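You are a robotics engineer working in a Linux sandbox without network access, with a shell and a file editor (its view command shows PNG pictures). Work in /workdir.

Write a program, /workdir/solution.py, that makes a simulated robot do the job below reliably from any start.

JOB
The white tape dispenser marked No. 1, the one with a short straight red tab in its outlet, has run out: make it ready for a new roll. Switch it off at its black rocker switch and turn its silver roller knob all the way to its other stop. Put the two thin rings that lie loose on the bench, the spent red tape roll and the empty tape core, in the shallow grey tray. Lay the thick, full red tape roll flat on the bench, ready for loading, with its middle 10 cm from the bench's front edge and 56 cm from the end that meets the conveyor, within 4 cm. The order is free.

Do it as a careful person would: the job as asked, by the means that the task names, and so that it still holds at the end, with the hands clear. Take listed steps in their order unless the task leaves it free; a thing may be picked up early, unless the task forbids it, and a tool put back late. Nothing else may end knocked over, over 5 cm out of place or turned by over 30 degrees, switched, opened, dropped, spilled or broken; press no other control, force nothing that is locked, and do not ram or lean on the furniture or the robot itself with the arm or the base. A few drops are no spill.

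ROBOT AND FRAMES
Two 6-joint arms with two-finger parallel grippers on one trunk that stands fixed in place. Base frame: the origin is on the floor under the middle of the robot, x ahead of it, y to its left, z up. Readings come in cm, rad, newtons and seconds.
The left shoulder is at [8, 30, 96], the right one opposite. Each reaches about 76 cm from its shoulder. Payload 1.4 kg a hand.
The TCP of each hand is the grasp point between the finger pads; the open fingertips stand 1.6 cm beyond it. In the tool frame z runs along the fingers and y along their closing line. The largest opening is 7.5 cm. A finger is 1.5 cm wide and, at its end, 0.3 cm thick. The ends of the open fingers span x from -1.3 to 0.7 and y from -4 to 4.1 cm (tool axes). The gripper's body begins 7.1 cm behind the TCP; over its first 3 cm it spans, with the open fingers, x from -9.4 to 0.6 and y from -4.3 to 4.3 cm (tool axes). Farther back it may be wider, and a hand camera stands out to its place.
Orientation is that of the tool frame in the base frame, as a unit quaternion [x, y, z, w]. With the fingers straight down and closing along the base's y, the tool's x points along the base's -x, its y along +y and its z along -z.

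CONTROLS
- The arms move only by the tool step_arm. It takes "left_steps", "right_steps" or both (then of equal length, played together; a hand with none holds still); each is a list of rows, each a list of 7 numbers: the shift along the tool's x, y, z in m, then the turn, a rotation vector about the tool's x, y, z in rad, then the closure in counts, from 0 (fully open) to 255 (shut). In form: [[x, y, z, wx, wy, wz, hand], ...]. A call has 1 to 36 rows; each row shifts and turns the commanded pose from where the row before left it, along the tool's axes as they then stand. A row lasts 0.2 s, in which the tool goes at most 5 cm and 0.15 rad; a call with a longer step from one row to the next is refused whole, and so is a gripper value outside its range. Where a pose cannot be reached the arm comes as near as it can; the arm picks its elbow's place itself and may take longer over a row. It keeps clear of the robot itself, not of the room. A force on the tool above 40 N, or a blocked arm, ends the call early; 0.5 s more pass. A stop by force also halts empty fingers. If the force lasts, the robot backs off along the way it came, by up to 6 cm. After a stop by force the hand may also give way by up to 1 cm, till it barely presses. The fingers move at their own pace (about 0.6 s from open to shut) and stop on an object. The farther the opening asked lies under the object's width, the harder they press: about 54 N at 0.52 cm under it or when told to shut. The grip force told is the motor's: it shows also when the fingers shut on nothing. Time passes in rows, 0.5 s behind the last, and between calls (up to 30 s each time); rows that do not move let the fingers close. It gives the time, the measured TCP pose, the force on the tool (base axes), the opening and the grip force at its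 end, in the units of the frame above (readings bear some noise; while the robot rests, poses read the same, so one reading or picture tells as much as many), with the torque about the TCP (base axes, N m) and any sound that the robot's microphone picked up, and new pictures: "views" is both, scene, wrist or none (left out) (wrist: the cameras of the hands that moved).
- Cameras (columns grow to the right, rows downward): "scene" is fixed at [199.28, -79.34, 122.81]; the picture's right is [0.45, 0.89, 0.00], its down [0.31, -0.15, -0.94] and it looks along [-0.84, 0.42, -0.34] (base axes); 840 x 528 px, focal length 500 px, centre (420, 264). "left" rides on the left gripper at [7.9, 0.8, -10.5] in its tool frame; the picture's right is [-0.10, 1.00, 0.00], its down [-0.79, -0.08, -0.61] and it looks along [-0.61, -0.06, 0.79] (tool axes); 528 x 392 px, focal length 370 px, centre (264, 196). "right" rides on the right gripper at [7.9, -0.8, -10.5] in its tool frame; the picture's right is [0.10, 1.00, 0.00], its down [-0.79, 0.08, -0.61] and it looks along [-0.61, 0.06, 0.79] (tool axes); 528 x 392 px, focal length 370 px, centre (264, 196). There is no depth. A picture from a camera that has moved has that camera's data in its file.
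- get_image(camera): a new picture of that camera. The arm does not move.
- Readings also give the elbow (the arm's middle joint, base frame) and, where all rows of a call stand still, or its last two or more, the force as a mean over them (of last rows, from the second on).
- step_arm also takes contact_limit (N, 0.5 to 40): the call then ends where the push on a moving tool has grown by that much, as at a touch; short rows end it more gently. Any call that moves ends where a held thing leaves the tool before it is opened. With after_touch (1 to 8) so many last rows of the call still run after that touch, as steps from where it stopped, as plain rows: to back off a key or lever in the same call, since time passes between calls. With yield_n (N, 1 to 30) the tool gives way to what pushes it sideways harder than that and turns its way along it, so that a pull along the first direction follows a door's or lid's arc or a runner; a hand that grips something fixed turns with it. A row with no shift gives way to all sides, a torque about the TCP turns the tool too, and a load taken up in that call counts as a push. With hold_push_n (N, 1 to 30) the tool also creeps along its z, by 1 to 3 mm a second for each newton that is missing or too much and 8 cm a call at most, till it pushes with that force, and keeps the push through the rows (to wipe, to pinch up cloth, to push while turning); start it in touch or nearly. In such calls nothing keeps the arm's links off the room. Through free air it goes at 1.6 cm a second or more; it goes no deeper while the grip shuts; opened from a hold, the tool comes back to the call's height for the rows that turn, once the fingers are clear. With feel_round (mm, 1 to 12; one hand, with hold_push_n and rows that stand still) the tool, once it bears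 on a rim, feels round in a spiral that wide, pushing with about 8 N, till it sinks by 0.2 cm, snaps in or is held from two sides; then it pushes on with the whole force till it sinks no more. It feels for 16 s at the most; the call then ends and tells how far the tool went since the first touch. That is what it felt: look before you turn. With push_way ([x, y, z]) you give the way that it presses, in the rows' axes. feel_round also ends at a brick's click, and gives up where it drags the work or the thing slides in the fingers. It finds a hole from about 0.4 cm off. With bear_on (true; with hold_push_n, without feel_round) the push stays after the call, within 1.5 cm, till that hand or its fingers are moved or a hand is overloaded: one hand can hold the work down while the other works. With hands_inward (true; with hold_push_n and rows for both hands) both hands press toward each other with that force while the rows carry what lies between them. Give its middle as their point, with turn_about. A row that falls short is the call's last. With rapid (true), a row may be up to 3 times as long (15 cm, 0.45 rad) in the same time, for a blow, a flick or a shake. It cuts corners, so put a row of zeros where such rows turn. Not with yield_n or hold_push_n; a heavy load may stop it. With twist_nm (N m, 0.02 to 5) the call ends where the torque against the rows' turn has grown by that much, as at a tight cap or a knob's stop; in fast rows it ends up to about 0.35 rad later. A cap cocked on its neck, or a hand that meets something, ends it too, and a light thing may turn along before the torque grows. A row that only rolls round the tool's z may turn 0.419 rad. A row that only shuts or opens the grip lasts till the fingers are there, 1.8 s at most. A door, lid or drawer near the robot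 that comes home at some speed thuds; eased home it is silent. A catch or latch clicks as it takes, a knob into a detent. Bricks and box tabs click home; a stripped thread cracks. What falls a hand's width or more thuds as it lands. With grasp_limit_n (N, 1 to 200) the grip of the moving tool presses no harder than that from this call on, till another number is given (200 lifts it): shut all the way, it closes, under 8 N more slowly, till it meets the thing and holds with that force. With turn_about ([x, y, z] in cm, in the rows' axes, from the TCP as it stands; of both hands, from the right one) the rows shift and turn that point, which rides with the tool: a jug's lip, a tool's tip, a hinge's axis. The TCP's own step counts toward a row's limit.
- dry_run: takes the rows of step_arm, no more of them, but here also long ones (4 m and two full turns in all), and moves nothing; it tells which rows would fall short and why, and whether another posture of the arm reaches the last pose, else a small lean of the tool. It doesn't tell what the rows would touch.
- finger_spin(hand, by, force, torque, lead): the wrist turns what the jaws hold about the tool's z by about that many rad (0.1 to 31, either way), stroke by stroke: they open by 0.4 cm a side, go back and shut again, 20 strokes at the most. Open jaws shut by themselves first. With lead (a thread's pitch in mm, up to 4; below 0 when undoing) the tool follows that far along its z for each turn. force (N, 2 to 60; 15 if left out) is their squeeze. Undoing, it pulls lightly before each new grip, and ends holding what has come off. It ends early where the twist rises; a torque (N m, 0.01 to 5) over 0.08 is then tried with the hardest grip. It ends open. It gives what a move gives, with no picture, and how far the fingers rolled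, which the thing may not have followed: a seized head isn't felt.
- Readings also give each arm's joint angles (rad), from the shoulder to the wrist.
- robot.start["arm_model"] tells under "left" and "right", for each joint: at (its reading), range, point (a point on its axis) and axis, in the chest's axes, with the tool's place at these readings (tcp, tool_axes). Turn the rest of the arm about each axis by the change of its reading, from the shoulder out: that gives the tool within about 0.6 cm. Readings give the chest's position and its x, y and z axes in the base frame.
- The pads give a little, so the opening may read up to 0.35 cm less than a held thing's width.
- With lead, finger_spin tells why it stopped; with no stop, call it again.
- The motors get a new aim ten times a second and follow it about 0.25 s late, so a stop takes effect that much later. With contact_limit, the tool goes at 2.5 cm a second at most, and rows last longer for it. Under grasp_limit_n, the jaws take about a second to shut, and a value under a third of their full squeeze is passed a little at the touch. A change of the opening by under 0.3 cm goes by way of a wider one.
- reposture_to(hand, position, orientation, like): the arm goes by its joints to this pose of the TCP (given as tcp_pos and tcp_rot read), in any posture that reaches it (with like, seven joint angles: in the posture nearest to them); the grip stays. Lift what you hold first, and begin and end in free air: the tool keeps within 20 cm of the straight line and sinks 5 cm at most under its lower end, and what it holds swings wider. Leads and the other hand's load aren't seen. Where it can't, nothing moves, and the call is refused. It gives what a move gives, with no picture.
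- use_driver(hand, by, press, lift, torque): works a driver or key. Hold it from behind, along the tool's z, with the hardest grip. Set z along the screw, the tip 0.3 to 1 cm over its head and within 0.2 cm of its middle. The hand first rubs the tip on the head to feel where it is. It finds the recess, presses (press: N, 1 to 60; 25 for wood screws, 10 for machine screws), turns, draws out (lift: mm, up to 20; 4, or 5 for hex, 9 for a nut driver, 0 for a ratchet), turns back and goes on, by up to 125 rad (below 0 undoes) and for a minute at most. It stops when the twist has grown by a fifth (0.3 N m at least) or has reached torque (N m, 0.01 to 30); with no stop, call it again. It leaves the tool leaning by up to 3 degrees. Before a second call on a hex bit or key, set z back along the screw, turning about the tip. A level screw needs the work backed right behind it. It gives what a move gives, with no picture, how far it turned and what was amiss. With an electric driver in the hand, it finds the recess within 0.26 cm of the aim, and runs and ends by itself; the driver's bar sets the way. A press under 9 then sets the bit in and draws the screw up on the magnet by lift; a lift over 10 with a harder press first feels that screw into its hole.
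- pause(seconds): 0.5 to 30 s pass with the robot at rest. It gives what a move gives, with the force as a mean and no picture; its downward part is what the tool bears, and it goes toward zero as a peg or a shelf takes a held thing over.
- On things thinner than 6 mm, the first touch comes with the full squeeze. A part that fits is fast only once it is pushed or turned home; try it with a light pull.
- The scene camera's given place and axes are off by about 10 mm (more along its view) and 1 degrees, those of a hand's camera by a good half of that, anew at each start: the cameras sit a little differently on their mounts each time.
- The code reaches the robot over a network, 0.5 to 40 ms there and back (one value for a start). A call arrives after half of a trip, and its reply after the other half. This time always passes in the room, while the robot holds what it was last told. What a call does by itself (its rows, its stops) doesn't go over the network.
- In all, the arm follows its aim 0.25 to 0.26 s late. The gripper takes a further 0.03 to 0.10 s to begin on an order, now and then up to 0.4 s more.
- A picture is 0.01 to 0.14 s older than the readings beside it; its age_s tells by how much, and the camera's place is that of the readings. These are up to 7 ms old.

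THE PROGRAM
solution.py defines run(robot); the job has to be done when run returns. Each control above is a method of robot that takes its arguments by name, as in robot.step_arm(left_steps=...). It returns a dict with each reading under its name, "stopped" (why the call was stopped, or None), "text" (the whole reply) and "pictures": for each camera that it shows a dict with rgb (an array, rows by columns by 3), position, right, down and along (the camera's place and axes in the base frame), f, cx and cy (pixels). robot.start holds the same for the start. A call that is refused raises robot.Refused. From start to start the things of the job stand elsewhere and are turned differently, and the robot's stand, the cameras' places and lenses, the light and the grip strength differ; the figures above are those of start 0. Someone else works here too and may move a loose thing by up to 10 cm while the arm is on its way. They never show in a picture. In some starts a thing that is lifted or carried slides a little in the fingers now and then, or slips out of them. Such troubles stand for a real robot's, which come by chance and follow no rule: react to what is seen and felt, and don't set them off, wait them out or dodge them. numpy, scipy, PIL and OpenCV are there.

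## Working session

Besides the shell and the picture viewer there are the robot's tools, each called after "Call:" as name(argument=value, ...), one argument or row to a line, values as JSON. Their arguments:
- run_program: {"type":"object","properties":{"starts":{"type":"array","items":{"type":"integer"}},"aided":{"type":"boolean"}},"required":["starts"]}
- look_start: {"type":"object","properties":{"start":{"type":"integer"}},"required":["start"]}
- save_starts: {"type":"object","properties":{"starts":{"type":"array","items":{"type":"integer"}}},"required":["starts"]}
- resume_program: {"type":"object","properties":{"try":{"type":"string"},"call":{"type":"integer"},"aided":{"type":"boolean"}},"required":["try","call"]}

Start 0 reads:
time_s: 0.0
left_tcp_pos: [39.61, 30.29, 88.52]
left_tcp_rot: [0.0, 1.0, 0.003, -0.001]
left_force: [-0.4, 0.5, -1.3]
left_torque: [0.01, -0.02, -0.01]
left_width: 7.51
left_gripper_force: 0.0
left_joint angles: [-0.005, 0.464, 0.0, 1.63, 1.049, 1.576, -0.005]
left_elbow: [19.89, 30.3, 119.56]
right_tcp_pos: [30.53, -30.15, 88.43]
right_tcp_rot: [-0.003, 1.0, -0.004, 0.0]
right_force: [0.3, 0.7, 0.6]
right_torque: [0.01, -0.04, 0.02]
right_width: 7.5
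right_gripper_force: 0.0
right_joint angles: [0.0, 0.14, 0.0, 2.066, 0.935, 1.578, -0.005]
right_elbow: [11.89, -29.84, 122.17]
chest position: [-0.01, -0.01, 96.01]
chest axes: [[1.0, 0.0, 0.0], [0.0, 1.0, 0.0], [0.0, 0.0, 1.0]]
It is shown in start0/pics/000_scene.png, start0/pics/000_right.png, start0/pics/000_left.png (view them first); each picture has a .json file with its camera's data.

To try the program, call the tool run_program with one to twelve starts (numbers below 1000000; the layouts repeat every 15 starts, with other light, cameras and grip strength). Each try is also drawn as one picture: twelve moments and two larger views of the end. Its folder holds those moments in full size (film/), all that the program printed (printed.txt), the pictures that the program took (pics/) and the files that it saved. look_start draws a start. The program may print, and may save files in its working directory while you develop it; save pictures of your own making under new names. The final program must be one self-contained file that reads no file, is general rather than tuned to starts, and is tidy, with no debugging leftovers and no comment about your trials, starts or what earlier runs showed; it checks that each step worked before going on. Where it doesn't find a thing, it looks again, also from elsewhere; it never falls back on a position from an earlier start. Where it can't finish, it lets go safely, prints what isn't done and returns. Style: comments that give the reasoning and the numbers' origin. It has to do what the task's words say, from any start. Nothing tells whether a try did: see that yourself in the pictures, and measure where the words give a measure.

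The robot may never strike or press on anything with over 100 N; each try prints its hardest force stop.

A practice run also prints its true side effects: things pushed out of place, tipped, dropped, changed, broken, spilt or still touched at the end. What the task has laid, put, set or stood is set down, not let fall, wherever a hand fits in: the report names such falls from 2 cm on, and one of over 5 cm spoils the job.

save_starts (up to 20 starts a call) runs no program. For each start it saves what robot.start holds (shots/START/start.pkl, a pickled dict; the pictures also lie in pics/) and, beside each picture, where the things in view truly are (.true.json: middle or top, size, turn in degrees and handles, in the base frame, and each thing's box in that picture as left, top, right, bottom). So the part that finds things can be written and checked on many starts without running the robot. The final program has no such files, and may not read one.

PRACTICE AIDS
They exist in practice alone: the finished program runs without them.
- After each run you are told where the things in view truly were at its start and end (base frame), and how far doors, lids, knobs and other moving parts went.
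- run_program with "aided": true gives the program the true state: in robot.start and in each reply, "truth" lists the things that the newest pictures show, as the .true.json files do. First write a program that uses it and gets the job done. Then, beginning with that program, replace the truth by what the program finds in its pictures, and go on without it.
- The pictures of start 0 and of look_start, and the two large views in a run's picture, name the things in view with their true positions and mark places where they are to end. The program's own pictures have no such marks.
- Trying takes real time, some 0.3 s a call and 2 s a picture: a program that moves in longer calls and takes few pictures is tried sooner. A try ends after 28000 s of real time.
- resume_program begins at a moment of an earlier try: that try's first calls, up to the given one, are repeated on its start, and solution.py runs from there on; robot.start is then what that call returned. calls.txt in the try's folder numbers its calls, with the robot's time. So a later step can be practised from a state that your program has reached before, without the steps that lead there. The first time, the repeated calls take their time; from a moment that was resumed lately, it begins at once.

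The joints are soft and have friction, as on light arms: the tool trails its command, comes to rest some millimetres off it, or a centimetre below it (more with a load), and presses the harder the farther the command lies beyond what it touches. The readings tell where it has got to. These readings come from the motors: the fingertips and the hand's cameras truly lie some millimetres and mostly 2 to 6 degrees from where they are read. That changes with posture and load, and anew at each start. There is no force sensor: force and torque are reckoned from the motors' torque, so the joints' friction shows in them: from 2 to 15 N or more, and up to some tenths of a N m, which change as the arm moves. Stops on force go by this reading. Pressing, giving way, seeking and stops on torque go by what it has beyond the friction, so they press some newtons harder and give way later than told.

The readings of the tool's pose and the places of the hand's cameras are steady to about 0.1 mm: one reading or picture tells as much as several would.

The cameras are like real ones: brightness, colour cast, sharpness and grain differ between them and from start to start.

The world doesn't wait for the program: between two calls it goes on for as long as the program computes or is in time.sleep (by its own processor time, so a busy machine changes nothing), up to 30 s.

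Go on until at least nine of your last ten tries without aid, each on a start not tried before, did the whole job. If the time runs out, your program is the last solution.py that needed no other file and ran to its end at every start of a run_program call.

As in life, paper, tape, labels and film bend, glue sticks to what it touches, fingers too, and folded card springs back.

```bash
cd /workdir; ls -laR . | head -50; cat start0/pics/*.json; nproc; free -g; python3 -c "import cv2,numpy,scipy;print(cv2.__version__,numpy.__version__,scipy.__version__)"; pip list 2>/dev/null
```

```text
.:
total 16
drwxr-xr-x  4 agent agent 4096 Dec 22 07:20 .
drwxr-xr-x 22 root  root  4096 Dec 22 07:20 ..
drwxr-xr-x  2 agent agent 4096 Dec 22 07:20 pics
drwxr-xr-x  3 agent agent 4096 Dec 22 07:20 start0

./pics:
total 8
drwxr-xr-x 2 agent agent 4096 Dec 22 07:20 .
drwxr-xr-x 4 agent agent 4096 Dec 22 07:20 ..

./start0:
total 12
drwxr-xr-x 3 agent agent 4096 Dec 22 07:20 .
drwxr-xr-x 4 agent agent 4096 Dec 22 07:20 ..
drwxr-xr-x 2 agent agent 4096 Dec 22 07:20 pics

./start0/pics:
total 1060
drwxr-xr-x 2 agent agent   4096 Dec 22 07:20 .
drwxr-xr-x 3 agent agent   4096 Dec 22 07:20 ..
-rw-r--r-- 1 agent agent    194 Jan  1  1970 000_left.json
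-rw-r--r-- 1 agent agent 240709 Jan  1  1970 000_left.png
-rw-r--r-- 1 agent agent    196 Jan  1  1970 000_right.json
-rw-r--r-- 1 agent agent 237499 Jan  1  1970 000_right.png
-rw-r--r-- 1 agent agent    197 Jan  1  1970 000_scene.json
-rw-r--r-- 1 agent agent 582074 Jan  1  1970 000_scene.png
{"position": [31.74, 31.07, 99.04], "right": [0.0975, 0.9952, 0.0056], "down": [0.788, -0.0807, 0.6104], "along": [0.608, -0.0551, -0.7921], "f": 369.9, "cx": 264.0, "cy": 196.0, "age_s": 0.118}{"position": [22.71, -30.88, 98.9], "right": [-0.1013, 0.9948, -0.0071], "down": [0.7868, 0.0845, 0.6114], "along": [0.6088, 0.0563, -0.7913], "f": 369.9, "cx": 264.0, "cy": 196.0, "age_s": 0.107}{"position": [199.28, -79.34, 122.81], "right": [0.4491, 0.8935, 0.0], "down": [0.3077, -0.1546, -0.9388], "along": [-0.8389, 0.4216, -0.3443], "f": 499.8, "cx": 420.0, "cy": 264.0, "age_s": 0.084}2
               total        used        free      shared  buff/cache   available
Mem:               3           0           3           0           0           3
Swap:              0           0           0
4.12.0 2.3.5 1.16.1
```

View /workdir/start0/pics/000_scene.png

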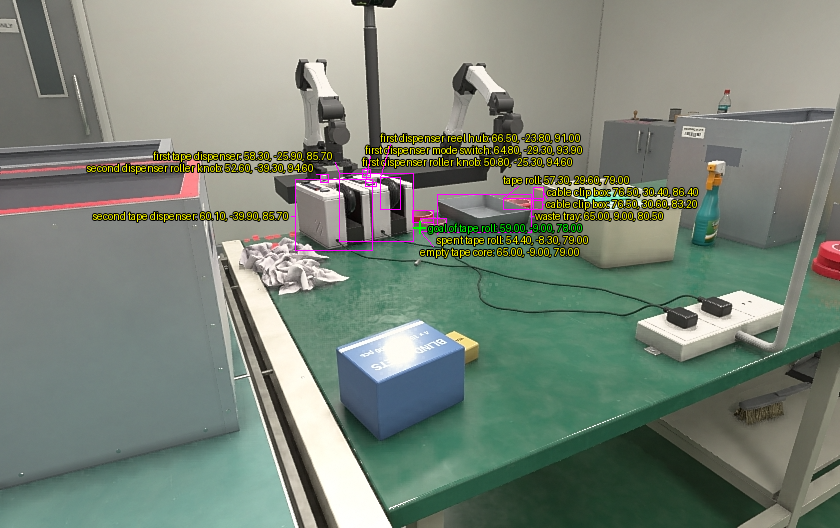

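View /workdir/start0/pics/000_right.png

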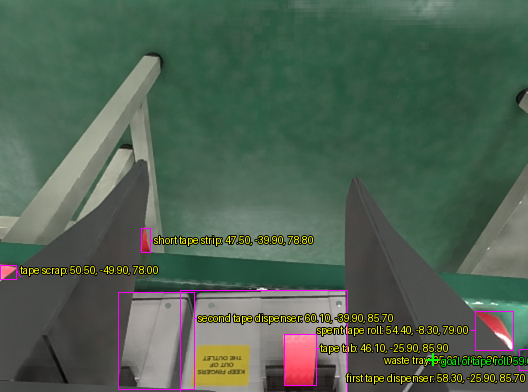

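View /workdir/start0/pics/000_left.png

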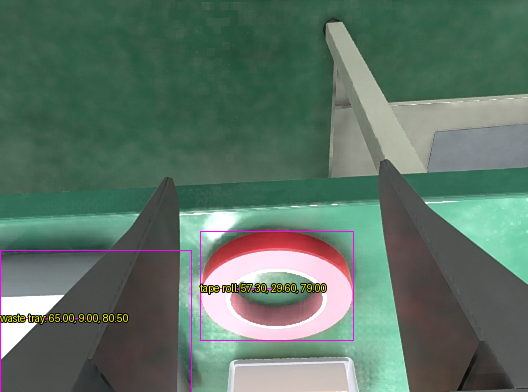

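Call:
save_starts(
  starts=[0,1,2,3,4,5,6,7,8,9,10,11,12,13,14],
)

```text
shots/0: start.pkl, pics/000_scene.true.json, pics/000_right.true.json, pics/000_left.true.json
shots/1: start.pkl, pics/000_scene.true.json, pics/000_right.true.json, pics/000_left.true.json
shots/2: start.pkl, pics/000_scene.true.json, pics/000_right.true.json, pics/000_left.true.json
shots/3: start.pkl, pics/000_scene.true.json, pics/000_right.true.json, pics/000_left.true.json
shots/4: start.pkl, pics/000_scene.true.json, pics/000_right.true.json, pics/000_left.true.json
shots/5: start.pkl, pics/000_scene.true.json, pics/000_right.true.json, pics/000_left.true.json
shots/6: start.pkl, pics/000_scene.true.json, pics/000_right.true.json, pics/000_left.true.json
shots/7: start.pkl, pics/000_scene.true.json, pics/000_right.true.json, pics/000_left.true.json
shots/8: start.pkl, pics/000_scene.true.json, pics/000_right.true.json, pics/000_left.true.json
shots/9: start.pkl, pics/000_scene.true.json, pics/000_right.true.json, pics/000_left.true.json
shots/10: start.pkl, pics/000_scene.true.json, pics/000_right.true.json, pics/000_left.true.json
shots/11: start.pkl, pics/000_scene.true.json, pics/000_right.true.json, pics/000_left.true.json
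shots/12: start.pkl, pics/000_scene.true.json, pics/000_right.true.json, pics/000_left.true.json
shots/13: start.pkl, pics/000_scene.true.json, pics/000_right.true.json, pics/000_left.true.json
shots/14: start.pkl, pics/000_scene.true.json, pics/000_right.true.json, pics/000_left.true.json
```

```bash
cd /workdir; ls shots/0 shots/0/pics; cat shots/0/pics/000_scene.true.json; echo; cat shots/0/pics/000_right.true.json; echo; cat shots/0/pics/000_left.true.json; python3 -c "
import pickle
d=pickle.load(open('shots/0/start.pkl','rb'))
for k,v in d.items():
    if k!='pictures': print(k, v)
print({k:(list(v.keys())) for k,v in d['pictures'].items()})
"
```

```text
shots/0:
pics
start.pkl

shots/0/pics:
000_left.json
000_left.png
000_left.true.json
000_right.json
000_right.png
000_right.true.json
000_scene.json
000_scene.png
000_scene.true.json
{"time_s": 0.0, "things": [{"name": "first dispenser roller knob", "centre": [50.8, -25.3, 94.6], "handles": [[50.8, -25.3, 94.8]], "moves": "turns", "axis": [0.0, 0.0, -1.0], "pivot": [50.8, -25.3, 93.4], "now": 70.0, "shut_open": [-70.0, 70.0], "box": [362, 169, 370, 177]}, {"name": "spent tape roll", "centre": [54.4, -8.3, 79.0], "size": [8.5, 8.5, 2.0], "yaw": -82.0, "tilt": 0, "foot_top_z": [78.0, 80.0], "box": [412, 210, 433, 222]}, {"name": "waste tray", "centre": [65.0, 9.0, 80.5], "size": [20.0, 27.0, 5.0], "yaw": -90.0, "tilt": 0, "foot_top_z": [78.0, 83.0], "box": [437, 194, 531, 232]}, {"name": "empty tape core", "centre": [65.0, -9.0, 79.0], "size": [8.4, 8.4, 2.0], "yaw": -90.0, "tilt": 0, "foot_top_z": [78.0, 80.0], "box": [420, 218, 446, 231]}, {"name": "tape roll", "centre": [57.3, 29.6, 79.0], "size": [12.5, 12.5, 2.0], "yaw": 97.0, "tilt": 0, "foot_top_z": [78.0, 80.0], "box": [503, 198, 533, 209]}, {"name": "bench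 dispenser corner", "top": [103.0, -12.0, 78.0], "size": [100.0, 104.0], "yaw": -90.0}, {"name": "tape tab", "centre": [46.1, -25.9, 85.9], "corners": [[49.2, -26.5, 86.0], [48.9, -24.5, 86.0], [43.0, -25.3, 85.6], [43.3, -27.3, 85.6]], "top_z": 86.0, "own_corners": [[43.0, -25.3, 85.6], [43.3, -27.3, 85.6], [49.2, -26.5, 86.0], [48.9, -24.5, 86.0]], "lies_open": 1.0}, {"name": "short tape strip", "centre": [47.5, -39.9, 78.8], "corners": [[55.7, -39.9, 74.6], [55.5, -37.9, 74.6], [42.9, -39.5, 77.7], [43.1, -41.5, 77.7]], "top_z": 86.0, "own_corners": [[55.5, -37.9, 74.6], [55.7, -39.9, 74.6], [51.0, -40.5, 86.0], [50.8, -38.5, 86.0]], "lies_open": 0.56}, {"name": "second dispenser roller knob", "centre": [52.6, -39.3, 94.6], "handles": [[52.6, -39.3, 94.8]], "moves": "turns", "axis": [0.0, 0.0, -1.0], "pivot": [52.6, -39.3, 93.4], "now": 70.0, "shut_open": [-70.0, 70.0], "box": [320, 174, 328, 182]}, {"name": "first tape dispenser", "centre": [58.3, -25.9, 85.7], "size": [13.7, 22.9, 15.4], "yaw": -82.0, "tilt": 0, "foot_top_z": [78.0, 93.4], "box": [339, 173, 413, 241]}, {"name": "tape scrap", "centre": [50.5, -49.9, 78.0], "corners": [[53.1, -49.5, 78.0], [48.3, -48.5, 78.1], [47.9, -50.2, 78.1], [52.7, -51.3, 78.0]], "top_z": 78.2, "own_corners": [[48.3, -48.5, 78.1], [47.9, -50.2, 78.1], [52.7, -51.3, 78.0], [53.1, -49.5, 78.0]], "lies_open": 1.0}, {"name": "second tape dispenser", "centre": [60.1, -39.9, 85.7], "size": [13.7, 22.9, 15.4], "yaw": -82.0, "tilt": 0, "foot_top_z": [78.0, 93.4], "box": [295, 179, 372, 250]}, {"name": "first dispenser mode switch", "centre": [64.8, -29.3, 93.9], "handles": [[64.1, -29.3, 94.2]], "moves": "turns", "axis": [0.13, -0.99, 0.0], "pivot": [64.8, -29.3, 93.8], "now": -7.0, "shut_open": [-7.0, 7.0], "box": [365, 182, 376, 186]},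 {"name": "first dispenser reel hub", "centre": [66.5, -23.8, 91.0], "moves": "turns", "axis": [0.13, -0.99, 0.0], "pivot": [66.4, -23.2, 91.0], "now": 0.0, "shut_open": [0.0, 360.0], "box": [380, 177, 400, 209]}, {"name": "cable clip box", "centre": [76.5, 30.4, 86.4], "size": [12.0, 10.6, 3.2], "yaw": -89.0, "tilt": 0, "foot_top_z": [84.8, 88.0], "box": [533, 187, 543, 200]}, {"name": "cable clip box", "centre": [76.5, 30.6, 83.2], "size": [12.0, 10.6, 3.2], "yaw": -91.0, "tilt": 0, "foot_top_z": [81.6, 84.8], "box": [533, 198, 542, 209]}]}
{"time_s": 0.0, "things": [{"name": "first dispenser roller knob", "centre": [50.8, -25.3, 94.6], "handles": [[50.8, -25.3, 94.8]], "moves": "turns", "axis": [0.0, 0.0, -1.0], "pivot": [50.8, -25.3, 93.4], "now": 70.0, "shut_open": [-70.0, 70.0]}, {"name": "spent tape roll", "centre": [54.4, -8.3, 79.0], "size": [8.5, 8.5, 2.0], "yaw": -82.0, "tilt": 0, "foot_top_z": [78.0, 80.0], "box": [475, 311, 513, 350]}, {"name": "waste tray", "centre": [65.0, 9.0, 80.5], "size": [20.0, 27.0, 5.0], "yaw": -90.0, "tilt": 0, "foot_top_z": [78.0, 83.0], "box": [519, 349, 528, 370]}, {"name": "empty tape core", "centre": [65.0, -9.0, 79.0], "size": [8.4, 8.4, 2.0], "yaw": -90.0, "tilt": 0, "foot_top_z": [78.0, 80.0]}, {"name": "tape roll", "centre": [57.3, 29.6, 79.0], "size": [12.5, 12.5, 2.0], "yaw": 97.0, "tilt": 0, "foot_top_z": [78.0, 80.0]}, {"name": "bench dispenser corner", "top": [103.0, -12.0, 78.0], "size": [100.0, 104.0], "yaw": -90.0}, {"name": "tape tab", "centre": [46.1, -25.9, 85.9], "corners": [[49.2, -26.5, 86.0], [48.9, -24.5, 86.0], [43.0, -25.3, 85.6], [43.3, -27.3, 85.6]], "top_z": 86.0, "own_corners": [[43.0, -25.3, 85.6], [43.3, -27.3, 85.6], [49.2, -26.5, 86.0], [48.9, -24.5, 86.0]], "lies_open": 1.0, "box": [284, 334, 316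, 385]}, {"name": "short tape strip", "centre": [47.5, -39.9, 78.8], "corners": [[55.7, -39.9, 74.6], [55.5, -37.9, 74.6], [42.9, -39.5, 77.7], [43.1, -41.5, 77.7]], "top_z": 86.0, "own_corners": [[55.5, -37.9, 74.6], [55.7, -39.9, 74.6], [51.0, -40.5, 86.0], [50.8, -38.5, 86.0]], "lies_open": 0.56, "box": [141, 228, 150, 252]}, {"name": "second dispenser roller knob", "centre": [52.6, -39.3, 94.6], "handles": [[52.6, -39.3, 94.8]], "moves": "turns", "axis": [0.0, 0.0, -1.0], "pivot": [52.6, -39.3, 93.4], "now": 70.0, "shut_open": [-70.0, 70.0]}, {"name": "first tape dispenser", "centre": [58.3, -25.9, 85.7], "size": [13.7, 22.9, 15.4], "yaw": -82.0, "tilt": 0, "foot_top_z": [78.0, 93.4], "box": [180, 290, 347, 392]}, {"name": "tape scrap", "centre": [50.5, -49.9, 78.0], "corners": [[53.1, -49.5, 78.0], [48.3, -48.5, 78.1], [47.9, -50.2, 78.1], [52.7, -51.3, 78.0]], "top_z": 78.2, "own_corners": [[48.3, -48.5, 78.1], [47.9, -50.2, 78.1], [52.7, -51.3, 78.0], [53.1, -49.5, 78.0]], "lies_open": 1.0, "box": [0, 265, 16, 279]}, {"name": "second tape dispenser", "centre": [60.1, -39.9, 85.7], "size": [13.7, 22.9, 15.4], "yaw": -82.0, "tilt": 0, "foot_top_z": [78.0, 93.4], "box": [118, 292, 194, 389]}, {"name": "first dispenser mode switch", "centre": [64.8, -29.3, 93.9], "handles": [[64.1, -29.3, 94.2]], "moves": "turns", "axis": [0.13, -0.99, 0.0], "pivot": [64.8, -29.3, 93.8], "now": -7.0, "shut_open": [-7.0, 7.0]}, {"name": "first dispenser reel hub", "centre": [66.5, -23.8, 91.0], "moves": "turns", "axis": [0.13, -0.99, 0.0], "pivot": [66.4, -23.2, 91.0], "now": 0.0, "shut_open": [0.0, 360.0]}, {"name": "cable clip box", "centre": [76.5, 30.4, 86.4], "size": [12.0, 10.6, 3.2], "yaw": -89.0, "tilt": 0, "foot_top_z": [84.8, 88.0]}, {"name": "cable clip box", "centre": [76.5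, 30.6, 83.2], "size": [12.0, 10.6, 3.2], "yaw": -91.0, "tilt": 0, "foot_top_z": [81.6, 84.8]}]}
{"time_s": 0.0, "things": [{"name": "first dispenser roller knob", "centre": [50.8, -25.3, 94.6], "handles": [[50.8, -25.3, 94.8]], "moves": "turns", "axis": [0.0, 0.0, -1.0], "pivot": [50.8, -25.3, 93.4], "now": 70.0, "shut_open": [-70.0, 70.0]}, {"name": "spent tape roll", "centre": [54.4, -8.3, 79.0], "size": [8.5, 8.5, 2.0], "yaw": -82.0, "tilt": 0, "foot_top_z": [78.0, 80.0]}, {"name": "waste tray", "centre": [65.0, 9.0, 80.5], "size": [20.0, 27.0, 5.0], "yaw": -90.0, "tilt": 0, "foot_top_z": [78.0, 83.0], "box": [0, 250, 191, 392]}, {"name": "empty tape core", "centre": [65.0, -9.0, 79.0], "size": [8.4, 8.4, 2.0], "yaw": -90.0, "tilt": 0, "foot_top_z": [78.0, 80.0]}, {"name": "tape roll", "centre": [57.3, 29.6, 79.0], "size": [12.5, 12.5, 2.0], "yaw": 97.0, "tilt": 0, "foot_top_z": [78.0, 80.0], "box": [200, 231, 353, 340]}, {"name": "bench dispenser corner", "top": [103.0, -12.0, 78.0], "size": [100.0, 104.0], "yaw": -90.0}, {"name": "tape tab", "centre": [46.1, -25.9, 85.9], "corners": [[49.2, -26.5, 86.0], [48.9, -24.5, 86.0], [43.0, -25.3, 85.6], [43.3, -27.3, 85.6]], "top_z": 86.0, "own_corners": [[43.0, -25.3, 85.6], [43.3, -27.3, 85.6], [49.2, -26.5, 86.0], [48.9, -24.5, 86.0]], "lies_open": 1.0}, {"name": "short tape strip", "centre": [47.5, -39.9, 78.8], "corners": [[55.7, -39.9, 74.6], [55.5, -37.9, 74.6], [42.9, -39.5, 77.7], [43.1, -41.5, 77.7]], "top_z": 86.0, "own_corners": [[55.5, -37.9, 74.6], [55.7, -39.9, 74.6], [51.0, -40.5, 86.0], [50.8, -38.5, 86.0]], "lies_open": 0.56}, {"name": "second dispenser roller knob", "centre": [52.6, -39.3, 94.6], "handles": [[52.6, -39.3, 94.8]], "moves": "turns", "axis": [0.0, 0.0, -1.0], "pivot": [52.6, -39.3, 93.4], "now":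 70.0, "shut_open": [-70.0, 70.0]}, {"name": "first tape dispenser", "centre": [58.3, -25.9, 85.7], "size": [13.7, 22.9, 15.4], "yaw": -82.0, "tilt": 0, "foot_top_z": [78.0, 93.4]}, {"name": "tape scrap", "centre": [50.5, -49.9, 78.0], "corners": [[53.1, -49.5, 78.0], [48.3, -48.5, 78.1], [47.9, -50.2, 78.1], [52.7, -51.3, 78.0]], "top_z": 78.2, "own_corners": [[48.3, -48.5, 78.1], [47.9, -50.2, 78.1], [52.7, -51.3, 78.0], [53.1, -49.5, 78.0]], "lies_open": 1.0}, {"name": "second tape dispenser", "centre": [60.1, -39.9, 85.7], "size": [13.7, 22.9, 15.4], "yaw": -82.0, "tilt": 0, "foot_top_z": [78.0, 93.4]}, {"name": "first dispenser mode switch", "centre": [64.8, -29.3, 93.9], "handles": [[64.1, -29.3, 94.2]], "moves": "turns", "axis": [0.13, -0.99, 0.0], "pivot": [64.8, -29.3, 93.8], "now": -7.0, "shut_open": [-7.0, 7.0]}, {"name": "first dispenser reel hub", "centre": [66.5, -23.8, 91.0], "moves": "turns", "axis": [0.13, -0.99, 0.0], "pivot": [66.4, -23.2, 91.0], "now": 0.0, "shut_open": [0.0, 360.0]}, {"name": "cable clip box", "centre": [76.5, 30.4, 86.4], "size": [12.0, 10.6, 3.2], "yaw": -89.0, "tilt": 0, "foot_top_z": [84.8, 88.0]}, {"name": "cable clip box", "centre": [76.5, 30.6, 83.2], "size": [12.0, 10.6, 3.2], "yaw": -91.0, "tilt": 0, "foot_top_z": [81.6, 84.8]}]}stopped None
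text time_s: 0.0
left_tcp_pos: [39.61, 30.29, 88.52]
left_tcp_rot: [0.0, 1.0, 0.003, -0.001]
left_force: [-0.4, 0.5, -1.3]
left_torque: [0.01, -0.02, -0.01]
left_width: 7.51
left_gripper_force: 0.0
left_joint angles: [-0.005, 0.464, 0.0, 1.63, 1.049, 1.576, -0.005]
left_elbow: [19.89, 30.3, 119.56]
right_tcp_pos: [30.53, -30.15, 88.43]
right_tcp_rot: [-0.003, 1.0, -0.004, 0.0]
right_force: [0.3, 0.7, 0.6]
right_torque: [0.01, -0.04, 0.02]
right_width: 7.5
right_gripper_force: 0.0
right_joint angles: [0.0, 0.14, 0.0, 2.066, 0.935, 1.578, -0.005]
right_elbow: [11.89, -29.84, 122.17]
chest position: [-0.01, -0.01, 96.01]
chest axes: [[1.0, 0.0, 0.0], [0.0, 1.0, 0.0], [0.0, 0.0, 1.0]]
time_s 0.0
left_tcp_pos [39.61, 30.29, 88.52]
left_tcp_rot [0.0, 1.0, 0.003, -0.001]
left_force [-0.4, 0.5, -1.3]
left_torque [0.01, -0.02, -0.01]
left_width 7.51
left_gripper_force 0.0
left_joint angles [-0.005, 0.464, 0.0, 1.63, 1.049, 1.576, -0.005]
left_elbow [19.89, 30.3, 119.56]
right_tcp_pos [30.53, -30.15, 88.43]
right_tcp_rot [-0.003, 1.0, -0.004, 0.0]
right_force [0.3, 0.7, 0.6]
right_torque [0.01, -0.04, 0.02]
right_width 7.5
right_gripper_force 0.0
right_joint angles [0.0, 0.14, 0.0, 2.066, 0.935, 1.578, -0.005]
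right_elbow [11.89, -29.84, 122.17]
chest position [-0.01, -0.01, 96.01]
chest axes [[1.0, 0.0, 0.0], [0.0, 1.0, 0.0], [0.0, 0.0, 1.0]]
arm_model {'left': {'at': [-0.00541, 0.46478, 0.0, 1.62961, 1.04859, 1.5769, -0.00454], 'range': [[-2.58309, 3.01942], [-1.53589, 2.05949], [0.0, 0.0], [0.03491, 3.05433], [-1.53589, 1.53589], [0.03491, 3.10669], [-2.05949, 2.05949]], 'point': [[6.0, 30.0, -4.09], [8.0, 30.01, 0.0], [8.0, 30.01, 0.0], [19.83, 30.07, 23.6], [44.05, 30.2, 16.55], [47.99, 30.22, 9.14], [44.04, 30.22, 5.62]], 'axis': [[0.0, 0.0, -1.0], [-0.0053, 1.0, 0.0], [0.0, 0.0, 0.0], [-0.0053, 1.0, 0.0], [-0.0053, 1.0, 0.0], [1.0, 0.0053, -0.0013], [0.0014, -0.006, 1.0]], 'slides': [False, False, False, False, False, False, False], 'tcp': [39.62, 30.3, -7.47], 'tool_axes': [[-1.0, -0.0008, 0.0014], [-0.0008, 1.0, 0.006], [-0.0014, 0.006, -1.0]]}, 'right': {'at': [-0.00052, 0.1391, 0.0, 2.06647, 0.93602, 1.5776, -0.00524], 'range': [[-2.58309, 3.01942], [-1.53589, 2.05949], [0.0, 0.0], [0.03491, 3.05433], [-1.53589, 1.53589], [0.03491, 3.10669], [-2.05949, 2.05949]], 'point': [[6.0, -30.0, -4.09], [8.0, -30.0, 0.0], [8.0, -30.0, 0.0], [11.66, -30.0, 26.14], [34.95, -30.01, 16.44], [38.9, -30.02, 9.04], [34.95, -30.04, 5.51]], 'axis': [[0.0, 0.0, 1.0], [0.0005, 1.0, 0.0], [0.0, 0.0, 0.0], [0.0005, 1.0, 0.0], [0.0005, 1.0, 0.0], [-1.0, 0.0005, 0.0001], [-0.0001, -0.0068, -1.0]], 'slides': [False, False, False, False, False, False, False], 'tcp': [30.54, -30.15, -7.58], 'tool_axes': [[-1.0, -0.0047, 0.0001], [-0.0047, 1.0, -0.0068], [-0.0001, -0.0068, -1.0]]}}
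{'scene': ['position', 'right', 'down', 'along', 'f', 'cx', 'cy', 'age_s', 'rgb'], 'right': ['position', 'right', 'down', 'along', 'f', 'cx', 'cy', 'age_s', 'rgb'], 'left': ['position', 'right', 'down', 'along', 'f', 'cx', 'cy', 'age_s', 'rgb']}
```

```bash
cd /workdir; cat > tab.py <<'E'
import json,pickle,glob,sys
for s in range(15):
    th={}
    for c in ['scene','right','left']:
        for t in json.load(open(f'shots/{s}/pics/000_{c}.true.json'))['things']:
            th.setdefault(t['name'],t)
    d=pickle.load(open(f'shots/{s}/start.pkl','rb'))
    print('==',s,d['left_tcp_pos'],d['right_tcp_pos'],d['chest position'],d['pictures']['scene']['position'],d['pictures']['scene']['f'],d['pictures']['left']['f'],d['pictures']['right']['f'])
    for n in sorted(th):
        t=th[n]
        print('   ',n,t.get('centre',t.get('top')),t.get('size',''),t.get('yaw',''),t.get('now',''),t.get('handles',''), t.get('tilt',''))
E
python3 tab.py
```

```text
== 0 [39.61, 30.29, 88.52] [30.53, -30.15, 88.43] [-0.01, -0.01, 96.01] [199.28 -79.34 122.81] 499.8 369.9 369.9
    bench dispenser corner [103.0, -12.0, 78.0] [100.0, 104.0] -90.0   
    cable clip box [76.5, 30.4, 86.4] [12.0, 10.6, 3.2] -89.0   0
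    empty tape core [65.0, -9.0, 79.0] [8.4, 8.4, 2.0] -90.0   0
    first dispenser mode switch [64.8, -29.3, 93.9]   -7.0 [[64.1, -29.3, 94.2]] 
    first dispenser reel hub [66.5, -23.8, 91.0]   0.0  
    first dispenser roller knob [50.8, -25.3, 94.6]   70.0 [[50.8, -25.3, 94.8]] 
    first tape dispenser [58.3, -25.9, 85.7] [13.7, 22.9, 15.4] -82.0   0
    second dispenser roller knob [52.6, -39.3, 94.6]   70.0 [[52.6, -39.3, 94.8]] 
    second tape dispenser [60.1, -39.9, 85.7] [13.7, 22.9, 15.4] -82.0   0
    short tape strip [47.5, -39.9, 78.8]     
    spent tape roll [54.4, -8.3, 79.0] [8.5, 8.5, 2.0] -82.0   0
    tape roll [57.3, 29.6, 79.0] [12.5, 12.5, 2.0] 97.0   0
    tape scrap [50.5, -49.9, 78.0]     
    tape tab [46.1, -25.9, 85.9]     
    waste tray [65.0, 9.0, 80.5] [20.0, 27.0, 5.0] -90.0   0
== 1 [39.36, 29.93, 89.01] [30.65, -30.04, 88.48] [-0.01, -0.01, 96.01] [198.49 -55.33 157.48] 422.4 369.9 369.9
    bench dispenser corner [103.0, -7.0, 78.0] [100.0, 104.0] -90.0   
    cable clip box [76.5, 35.4, 86.4] [12.0, 10.6, 3.2] -89.0   0
    empty tape core [65.0, -4.0, 79.0] [8.4, 8.4, 2.0] -90.0   0
    first dispenser mode switch [64.8, -24.3, 93.9]   -7.0 [[64.1, -24.3, 94.2]] 
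    first dispenser reel hub [66.5, -18.8, 91.0]   0.0  
    first dispenser roller knob [50.8, -20.3, 94.6]   70.0 [[50.8, -20.3, 94.8]] 
    first tape dispenser [58.3, -20.9, 85.7] [13.7, 22.9, 15.4] -82.0   0
    second dispenser mode switch [66.6, -38.3, 93.9]   -7.0 [[65.9, -38.3, 94.2]] 
    second dispenser roller knob [52.6, -34.3, 94.6]   70.0 [[52.6, -34.3, 94.8]] 
    second tape dispenser [60.1, -34.9, 85.7] [13.7, 22.9, 15.4] -82.0   0
    short tape strip [47.5, -34.9, 78.8]     
    spent tape roll [53.4, -5.4, 79.0] [8.5, 8.5, 2.0] 0.0   0
    tape roll [53.5, 40.4, 79.0] [12.5, 12.5, 2.0] -88.0   0
    tape scrap [50.1, -49.6, 78.0]     
    tape tab [46.1, -20.9, 85.9]     
    waste tray [65.0, 14.0, 80.5] [20.0, 27.0, 5.0] -90.0   0
== 2 [39.95, 29.91, 88.51] [30.61, -30.19, 88.45] [0.01, -0.01, 96.0] [238.   -52.01 162.43] 630.9 369.9 369.9
    bench dispenser corner [103.0, -7.0, 78.0] [100.0, 104.0] -90.0   
    cable clip box [76.5, 35.4, 86.4] [12.0, 10.6, 3.2] -89.0   0
    empty tape core [65.0, -4.0, 79.0] [8.4, 8.4, 2.0] -90.0   0
    first dispenser mode switch [64.8, -24.3, 93.9]   -7.0 [[64.1, -24.3, 94.2]] 
    first dispenser roller knob [50.8, -20.3, 94.6]   70.0 [[50.8, -20.3, 94.8]] 
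    first tape dispenser [58.3, -20.9, 85.7] [13.7, 22.9, 15.4] -82.0   0
    second dispenser mode switch [66.6, -38.3, 93.9]   -7.0 [[65.9, -38.3, 94.2]] 
    second dispenser roller knob [52.6, -34.3, 94.6]   70.0 [[52.6, -34.3, 94.8]] 
    second tape dispenser [60.1, -34.9, 85.7] [13.7, 22.9, 15.4] -82.0   0
    short tape strip [47.5, -34.9, 78.8]     
    spent tape roll [54.5, -4.0, 79.0] [8.5, 8.5, 2.0] -90.0   0
    tape roll [54.3, 39.9, 79.0] [12.5, 12.5, 2.0] 97.0   0
    tape scrap [50.5, -44.9, 78.0]     
    waste tray [65.0, 14.0, 80.5] [20.0, 27.0, 5.0] -90.0   0
== 3 [39.61, 30.08, 88.75] [30.49, -29.99, 88.44] [-0.02, -0.01, 96.0] [176.39  69.47 147.23] 607.8 369.9 369.9
    bench dispenser corner [98.0, -12.0, 78.0] [100.0, 104.0] -90.0   
    cable clip box [71.5, 30.4, 86.4] [12.0, 10.6, 3.2] -89.0   0
    empty tape core [60.0, -9.0, 79.0] [8.4, 8.4, 2.0] -90.0   0
    first dispenser mode switch [59.8, -29.3, 93.9]   -7.0 [[59.1, -29.3, 94.2]] 
    first dispenser power switch [46.2, -31.1, 93.9]   7.0 [[45.5, -31.2, 94.0]] 
    first dispenser reel hub [61.5, -23.8, 91.0]   0.0  
    first dispenser roller knob [45.8, -25.3, 94.6]   70.0 [[45.8, -25.3, 94.8]] 
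    first tape dispenser [53.3, -25.9, 85.7] [13.7, 22.9, 15.4] -82.0   0
    second dispenser roller knob [47.6, -39.3, 94.6]   70.0 [[47.6, -39.3, 94.8]] 
    second tape dispenser [55.1, -39.9, 85.7] [13.7, 22.9, 15.4] -82.0   0
    short tape strip [42.5, -39.9, 78.8]     
    spent tape roll [48.7, -9.7, 79.0] [8.5, 8.5, 2.0] 32.0   0
    tape roll [54.2, 29.5, 79.0] [12.5, 12.5, 2.0] -89.0   0
    tape scrap [45.5, -49.9, 78.0]     
    tape tab [41.1, -25.9, 85.9]     
    waste tray [60.0, 9.0, 80.5] [20.0, 27.0, 5.0] -90.0   0
== 4 [39.7, 30.07, 88.58] [30.27, -30.02, 88.46] [0.01, -0.0, 95.99] [188.26 -80.91 153.68] 413.8 369.9 369.9
    bench dispenser corner [103.0, -12.0, 78.0] [100.0, 104.0] -90.0   
    cable clip box [76.5, 30.4, 86.4] [12.0, 10.6, 3.2] -89.0   0
    cloudy plastic tub [76.5, 30.5, 83.5] [13.5, 12.0, 11.0] -90.0   0
    empty tape core [65.0, -9.0, 79.0] [8.4, 8.4, 2.0] -90.0   0
    first dispenser mode switch [64.8, -29.3, 93.9]   -7.0 [[64.1, -29.3, 94.2]] 
    first dispenser reel hub [66.5, -23.8, 91.0]   0.0  
    first dispenser roller knob [50.8, -25.3, 94.6]   70.0 [[50.8, -25.3, 94.8]] 
    first tape dispenser [58.3, -25.9, 85.7] [13.7, 22.9, 15.4] -82.0   0
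    second dispenser roller knob [52.6, -39.3, 94.6]   70.0 [[52.6, -39.3, 94.8]] 
    second tape dispenser [60.1, -39.9, 85.7] [13.7, 22.9, 15.4] -82.0   0
    short tape strip [47.5, -39.9, 78.8]     
    spent tape roll [54.5, -9.0, 79.0] [8.5, 8.5, 2.0] -90.0   0
    tape roll [59.6, 27.6, 79.0] [12.5, 12.5, 2.0] 177.0   0
    tape scrap [50.5, -49.9, 78.0]     
    tape tab [46.1, -25.9, 85.9]     
    waste tray [65.0, 9.0, 80.5] [20.0, 27.0, 5.0] -90.0   0
== 5 [39.71, 30.1, 88.5] [30.51, -30.22, 88.42] [-0.01, 0.0, 96.01] [209.13 -35.64 146.76] 484.9 369.9 369.9
    bench dispenser corner [103.0, -7.0, 78.0] [100.0, 104.0] -90.0   
    cable clip box [76.5, 35.4, 86.4] [12.0, 10.6, 3.2] -89.0   0
    empty tape core [65.0, -4.0, 79.0] [8.4, 8.4, 2.0] -90.0   0
    first dispenser mode switch [64.8, -24.3, 93.9]   -7.0 [[64.1, -24.3, 94.2]] 
    first dispenser roller knob [50.8, -20.3, 94.6]   70.0 [[50.8, -20.3, 94.8]] 
    first tape dispenser [58.3, -20.9, 85.7] [13.7, 22.9, 15.4] -82.0   0
    second dispenser mode switch [66.6, -38.3, 93.9]   -7.0 [[65.9, -38.3, 94.2]] 
    second dispenser roller knob [52.6, -34.3, 94.6]   70.0 [[52.6, -34.3, 94.8]] 
    second tape dispenser [60.1, -34.9, 85.7] [13.7, 22.9, 15.4] -82.0   0
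    short tape strip [47.5, -34.9, 78.8]     
    spent tape roll [53.0, -3.4, 79.0] [8.5, 8.5, 2.0] 73.0   0
    tape roll [55.6, 33.9, 79.0] [12.5, 12.5, 2.0] 88.0   0
    tape scrap [50.1, -49.6, 78.0]     
    waste tray [65.0, 14.0, 80.5] [20.0, 27.0, 5.0] -90.0   0
== 6 [39.98, 30.09, 88.58] [30.58, -30.1, 88.46] [-0.0, 0.01, 95.99] [186.81  64.36 152.95] 612.7 369.9 369.9
    bench dispenser corner [103.0, -7.0, 78.0] [100.0, 104.0] -90.0   
    cable clip box [76.5, 35.4, 86.4] [12.0, 10.6, 3.2] -89.0   0
    empty tape core [65.0, -4.0, 79.0] [8.4, 8.4, 2.0] -90.0   0
    first dispenser mode switch [64.8, -24.3, 93.9]   -7.0 [[64.1, -24.3, 94.2]] 
    first dispenser power switch [51.2, -26.1, 93.9]   7.0 [[50.5, -26.2, 94.0]] 
    first dispenser roller knob [50.8, -20.3, 94.6]   70.0 [[50.8, -20.3, 94.8]] 
    first tape dispenser [58.3, -20.9, 85.7] [13.7, 22.9, 15.4] -82.0   0
    second dispenser power switch [53.0, -40.1, 93.9]   7.0 [[52.3, -40.2, 94.0]] 
    second dispenser roller knob [52.6, -34.3, 94.6]   70.0 [[52.6, -34.3, 94.8]] 
    second tape dispenser [60.1, -34.9, 85.7] [13.7, 22.9, 15.4] -82.0   0
    short tape strip [47.5, -34.9, 78.8]     
    spent tape roll [54.5, -4.0, 79.0] [8.5, 8.5, 2.0] -90.0   0
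    tape roll [54.6, 33.6, 79.0] [12.5, 12.5, 2.0] 173.0   0
    tape scrap [50.1, -49.6, 78.0]     
    waste tray [65.0, 14.0, 80.5] [20.0, 27.0, 5.0] -90.0   0
== 7 [39.8, 29.98, 88.63] [28.85, -57.0, 88.7] [-0.01, -0.01, 96.0] [206.57 -42.26 152.46] 462.9 369.9 369.9
    bench dispenser corner [103.0, -12.0, 78.0] [100.0, 104.0] -90.0   
    cable clip box [76.5, 30.4, 86.4] [12.0, 10.6, 3.2] -89.0   0
    empty tape core [65.0, -9.0, 79.0] [8.4, 8.4, 2.0] -90.0   0
    first dispenser roller knob [50.8, -25.3, 94.6]   70.0 [[50.8, -25.3, 94.8]] 
    second dispenser roller knob [52.6, -39.3, 94.6]   70.0 [[52.6, -39.3, 94.8]] 
    second tape dispenser [60.1, -39.9, 85.7] [13.7, 22.9, 15.4] -82.0   0
    spent tape roll [53.0, -9.1, 79.0] [8.5, 8.5, 2.0] -10.0   0
    tape roll [56.7, 31.2, 79.0] [12.5, 12.5, 2.0] -175.0   0
    tape scrap [49.1, -60.6, 78.0]     
    waste tray [65.0, 9.0, 80.5] [20.0, 27.0, 5.0] -90.0   0
== 8 [39.75, 29.69, 88.66] [39.76, -30.05, 88.54] [0.01, -0.01, 95.99] [216.34 -41.65 126.89] 530.0 369.9 369.9
    bench dispenser corner [108.0, -2.0, 78.0] [100.0, 104.0] -90.0   
    empty tape core [70.0, 1.0, 79.0] [8.4, 8.4, 2.0] -90.0   0
    first dispenser mode switch [69.8, -19.3, 93.9]   -7.0 [[69.1, -19.3, 94.2]] 
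    first dispenser roller knob [55.8, -15.3, 94.6]   70.0 [[55.8, -15.3, 94.8]] 
    first tape dispenser [63.3, -15.9, 85.7] [13.7, 22.9, 15.4] -82.0   0
    second dispenser mode switch [71.6, -33.3, 93.9]   -7.0 [[70.9, -33.3, 94.2]] 
    second dispenser reel hub [73.3, -27.8, 91.0]   0.1  
    second dispenser roller knob [57.6, -29.3, 94.6]   70.0 [[57.6, -29.3, 94.8]] 
    second tape dispenser [65.1, -29.9, 85.7] [13.7, 22.9, 15.4] -82.0   0
    short tape strip [52.5, -29.9, 78.8]     
    spent tape roll [58.7, 1.7, 79.0] [8.5, 8.5, 2.0] -77.0   0
    tape roll [63.0, 37.0, 79.0] [12.5, 12.5, 2.0] -90.0   0
    tape scrap [55.1, -44.6, 78.0]     
    waste tray [72.9, 18.6, 80.5] [20.0, 27.0, 5.0] 92.0   0
== 9 [39.81, 30.08, 88.61] [30.76, -30.0, 88.46] [0.0, -0.01, 96.0] [198.67 -67.29 131.72] 467.5 369.9 369.9
    bench dispenser corner [103.0, -2.0, 78.0] [100.0, 104.0] -90.0   
    cable clip box [76.5, 40.4, 86.4] [12.0, 10.6, 3.2] -89.0   0
    empty tape core [65.0, 1.0, 79.0] [8.4, 8.4, 2.0] -90.0   0
    first dispenser mode switch [64.8, -19.3, 93.9]   -7.0 [[64.1, -19.3, 94.2]] 
    first dispenser roller knob [50.8, -15.3, 94.6]   70.0 [[50.8, -15.3, 94.8]] 
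    first tape dispenser [58.3, -15.9, 85.7] [13.7, 22.9, 15.4] -82.0   0
    second dispenser mode switch [66.6, -33.3, 93.9]   -7.0 [[65.9, -33.3, 94.2]] 
    second dispenser reel hub [68.3, -27.8, 91.0]   0.1  
    second dispenser roller knob [52.6, -29.3, 94.6]   70.0 [[52.6, -29.3, 94.8]] 
    second tape dispenser [60.1, -29.9, 85.7] [13.7, 22.9, 15.4] -82.0   0
    short tape strip [47.5, -29.9, 78.8]     
    spent tape roll [53.1, 0.8, 79.0] [8.5, 8.5, 2.0] 77.0   0
    tape roll [58.4, 41.3, 79.0] [12.5, 12.5, 2.0] 84.0   0
    tape scrap [50.5, -39.9, 78.0]     
    waste tray [65.0, 19.0, 80.5] [20.0, 27.0, 5.0] -90.0   0
== 10 [39.71, 29.96, 88.49] [39.35, -29.76, 88.41] [0.01, 0.01, 96.0] [188.62  69.58 143.83] 602.3 369.9 369.9
    bench dispenser corner [108.0, -12.0, 78.0] [100.0, 104.0] -90.0   
    empty tape core [70.4, -8.1, 79.0] [8.4, 8.4, 2.0] -78.0   0
    first dispenser mode switch [69.8, -29.3, 93.9]   -7.0 [[69.1, -29.3, 94.2]] 
    first dispenser power switch [56.2, -31.1, 93.9]   7.0 [[55.5, -31.2, 94.0]] 
    first dispenser reel hub [71.5, -23.8, 91.0]   0.0  
    first dispenser roller knob [55.8, -25.3, 94.6]   70.0 [[55.8, -25.3, 94.8]] 
    first tape dispenser [63.3, -25.9, 85.7] [13.7, 22.9, 15.4] -82.0   0
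    second dispenser mode switch [71.6, -43.3, 93.9]   -7.0 [[70.9, -43.3, 94.2]] 
    second dispenser reel hub [73.3, -37.8, 91.0]   0.1  
    second dispenser roller knob [57.6, -39.3, 94.6]   70.0 [[57.6, -39.3, 94.8]] 
    second tape dispenser [65.1, -39.9, 85.7] [13.7, 22.9, 15.4] -82.0   0
    short tape strip [52.5, -39.9, 78.8]     
    spent tape roll [59.2, -10.7, 79.0] [8.5, 8.5, 2.0] 179.0   0
    tape roll [63.2, 32.7, 79.0] [12.5, 12.5, 2.0] -180.0   0
    tape tab [51.1, -25.9, 85.9]     
    waste tray [70.0, 9.0, 80.5] [20.0, 27.0, 5.0] -90.0   0
== 11 [39.77, 30.09, 88.56] [30.65, -29.81, 88.45] [0.01, -0.01, 96.0] [206.53 -51.01 127.15] 530.7 369.9 369.9
    bench dispenser corner [98.0, -12.0, 78.0] [100.0, 104.0] -90.0   
    cable clip box [71.5, 30.6, 83.2] [12.0, 10.6, 3.2] -91.0   0
    cloudy plastic tub [71.5, 30.5, 83.5] [13.5, 12.0, 11.0] -90.0   0
    empty tape core [60.0, -9.0, 79.0] [8.4, 8.4, 2.0] -90.0   0
    first dispenser mode switch [59.8, -29.3, 93.9]   -7.0 [[59.1, -29.3, 94.2]] 
    first dispenser reel hub [61.5, -23.8, 91.0]   0.0  
    first dispenser roller knob [45.8, -25.3, 94.6]   70.0 [[45.8, -25.3, 94.8]] 
    first tape dispenser [53.3, -25.9, 85.7] [13.7, 22.9, 15.4] -82.0   0
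    second dispenser roller knob [47.6, -39.3, 94.6]   70.0 [[47.6, -39.3, 94.8]] 
    second tape dispenser [55.1, -39.9, 85.7] [13.7, 22.9, 15.4] -82.0   0
    short tape strip [42.5, -39.9, 78.8]     
    spent tape roll [49.8, -9.5, 79.0] [8.5, 8.5, 2.0] -8.0   0
    tape roll [52.3, 26.9, 79.0] [12.5, 12.5, 2.0] 86.0   0
    tape tab [41.1, -25.9, 85.9]     
    waste tray [60.0, 9.0, 80.5] [20.0, 27.0, 5.0] -90.0   0
== 12 [39.74, 29.8, 88.52] [30.68, -30.23, 88.47] [0.01, -0.0, 96.01] [207.68 -42.5  145.61] 471.0 369.9 369.9
    bench dispenser corner [103.0, -7.0, 78.0] [100.0, 104.0] -90.0   
    cable clip box [76.5, 35.4, 86.4] [12.0, 10.6, 3.2] -89.0   0
    empty tape core [64.8, -1.8, 79.0] [8.4, 8.4, 2.0] 4.0   0
    first dispenser mode switch [64.8, -24.3, 93.9]   -7.0 [[64.1, -24.3, 94.2]] 
    first dispenser reel hub [66.5, -18.8, 91.0]   0.0  
    first dispenser roller knob [50.8, -20.3, 94.6]   70.0 [[50.8, -20.3, 94.8]] 
    first tape dispenser [58.3, -20.9, 85.7] [13.7, 22.9, 15.4] -82.0   0
    second dispenser mode switch [66.6, -38.3, 93.9]   -7.0 [[65.9, -38.3, 94.2]] 
    second dispenser reel hub [68.3, -32.8, 91.0]   0.1  
    second dispenser roller knob [52.6, -34.3, 94.6]   70.0 [[52.6, -34.3, 94.8]] 
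    second tape dispenser [60.1, -34.9, 85.7] [13.7, 22.9, 15.4] -82.0   0
    short tape strip [47.5, -34.9, 78.8]     
    spent tape roll [54.5, -4.0, 79.0] [8.5, 8.5, 2.0] -90.0   0
    tape roll [58.8, 34.2, 79.0] [12.5, 12.5, 2.0] 94.0   0
    tape scrap [50.5, -44.9, 78.0]     
    waste tray [65.0, 14.0, 80.5] [20.0, 27.0, 5.0] -90.0   0
== 13 [39.7, 30.16, 88.64] [30.71, -29.98, 88.48] [-0.01, 0.01, 96.0] [190.86 113.33 165.  ] 725.3 369.9 369.9
    bench dispenser corner [103.0, -2.0, 78.0] [100.0, 104.0] -90.0   
    empty tape core [65.0, 1.0, 79.0] [8.4, 8.4, 2.0] -90.0   0
    first dispenser mode switch [64.8, -19.3, 93.9]   -7.0 [[64.1, -19.3, 94.2]] 
    first dispenser power switch [51.2, -21.1, 93.9]   7.0 [[50.5, -21.2, 94.0]] 
    first dispenser roller knob [50.8, -15.3, 94.6]   70.0 [[50.8, -15.3, 94.8]] 
    first tape dispenser [58.3, -15.9, 85.7] [13.7, 22.9, 15.4] -82.0   0
    second dispenser mode switch [66.6, -33.3, 93.9]   -7.0 [[65.9, -33.3, 94.2]] 
    second dispenser power switch [53.0, -35.1, 93.9]   7.0 [[52.3, -35.2, 94.0]] 
    second dispenser roller knob [52.6, -29.3, 94.6]   70.0 [[52.6, -29.3, 94.8]] 
    second tape dispenser [60.1, -29.9, 85.7] [13.7, 22.9, 15.4] -82.0   0
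    short tape strip [47.5, -29.9, 78.8]     
    spent tape roll [53.3, -0.5, 79.0] [8.5, 8.5, 2.0] -68.0   0
    tape roll [58.5, 39.3, 79.0] [12.5, 12.5, 2.0] 4.0   0
    tape scrap [50.5, -39.9, 78.0]     
    waste tray [65.0, 19.0, 80.5] [20.0, 27.0, 5.0] -90.0   0
== 14 [39.71, 29.98, 88.58] [30.61, -30.05, 88.45] [0.01, -0.0, 95.99] [169.77  80.76 158.01] 603.7 369.9 369.9
    bench dispenser corner [98.0, -7.0, 78.0] [100.0, 104.0] -90.0   
    cable clip box [71.5, 35.4, 86.4] [12.0, 10.6, 3.2] -89.0   0
    empty tape core [60.0, -4.0, 79.0] [8.4, 8.4, 2.0] -90.0   0
    first dispenser mode switch [59.8, -24.3, 93.9]   -7.0 [[59.1, -24.3, 94.2]] 
    first dispenser power switch [46.2, -26.1, 93.9]   7.0 [[45.5, -26.2, 94.0]] 
    first dispenser roller knob [45.8, -20.3, 94.6]   70.0 [[45.8, -20.3, 94.8]] 
    first tape dispenser [53.3, -20.9, 85.7] [13.7, 22.9, 15.4] -82.0   0
    second dispenser mode switch [61.6, -38.3, 93.9]   -7.0 [[60.9, -38.3, 94.2]] 
    second dispenser roller knob [47.6, -34.3, 94.6]   70.0 [[47.6, -34.3, 94.8]] 
    second tape dispenser [55.1, -34.9, 85.7] [13.7, 22.9, 15.4] -82.0   0
    short tape strip [42.5, -34.9, 78.8]     
    spent tape roll [47.9, -5.5, 79.0] [8.5, 8.5, 2.0] 96.0   0
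    tape roll [49.2, 41.7, 79.0] [12.5, 12.5, 2.0] -7.0   0
    tape scrap [45.5, -44.9, 78.0]     
    waste tray [58.6, 16.1, 80.5] [20.0, 27.0, 5.0] -91.0   0
```

```bash
cd /workdir; cat > mont.py <<'E'
import pickle,cv2,numpy as np
for cam in ['scene','left','right']:
    ims=[]
    for s in range(15):
        d=pickle.load(open(f'shots/{s}/start.pkl','rb'))
        im=d['pictures'][cam]['rgb'][:,:,::-1].copy()
        if cam=='scene':
            im=cv2.resize(im[100:330,200:620],None,fx=1.5,fy=1.5,interpolation=cv2.INTER_CUBIC)
        else: im=cv2.resize(im,None,fx=.75,fy=.75)
        cv2.putText(im,str(s),(5,20),0,.7,(0,255,255),2)
        ims.append(im)
    n=3 if cam=='scene' else 5
    cv2.imwrite(f'/tmp/m_{cam}.png',np.vstack([np.hstack(ims[i:i+n]) for i in range(0,15,n)]))
E
python3 mont.py
```

```text
(no output)
```

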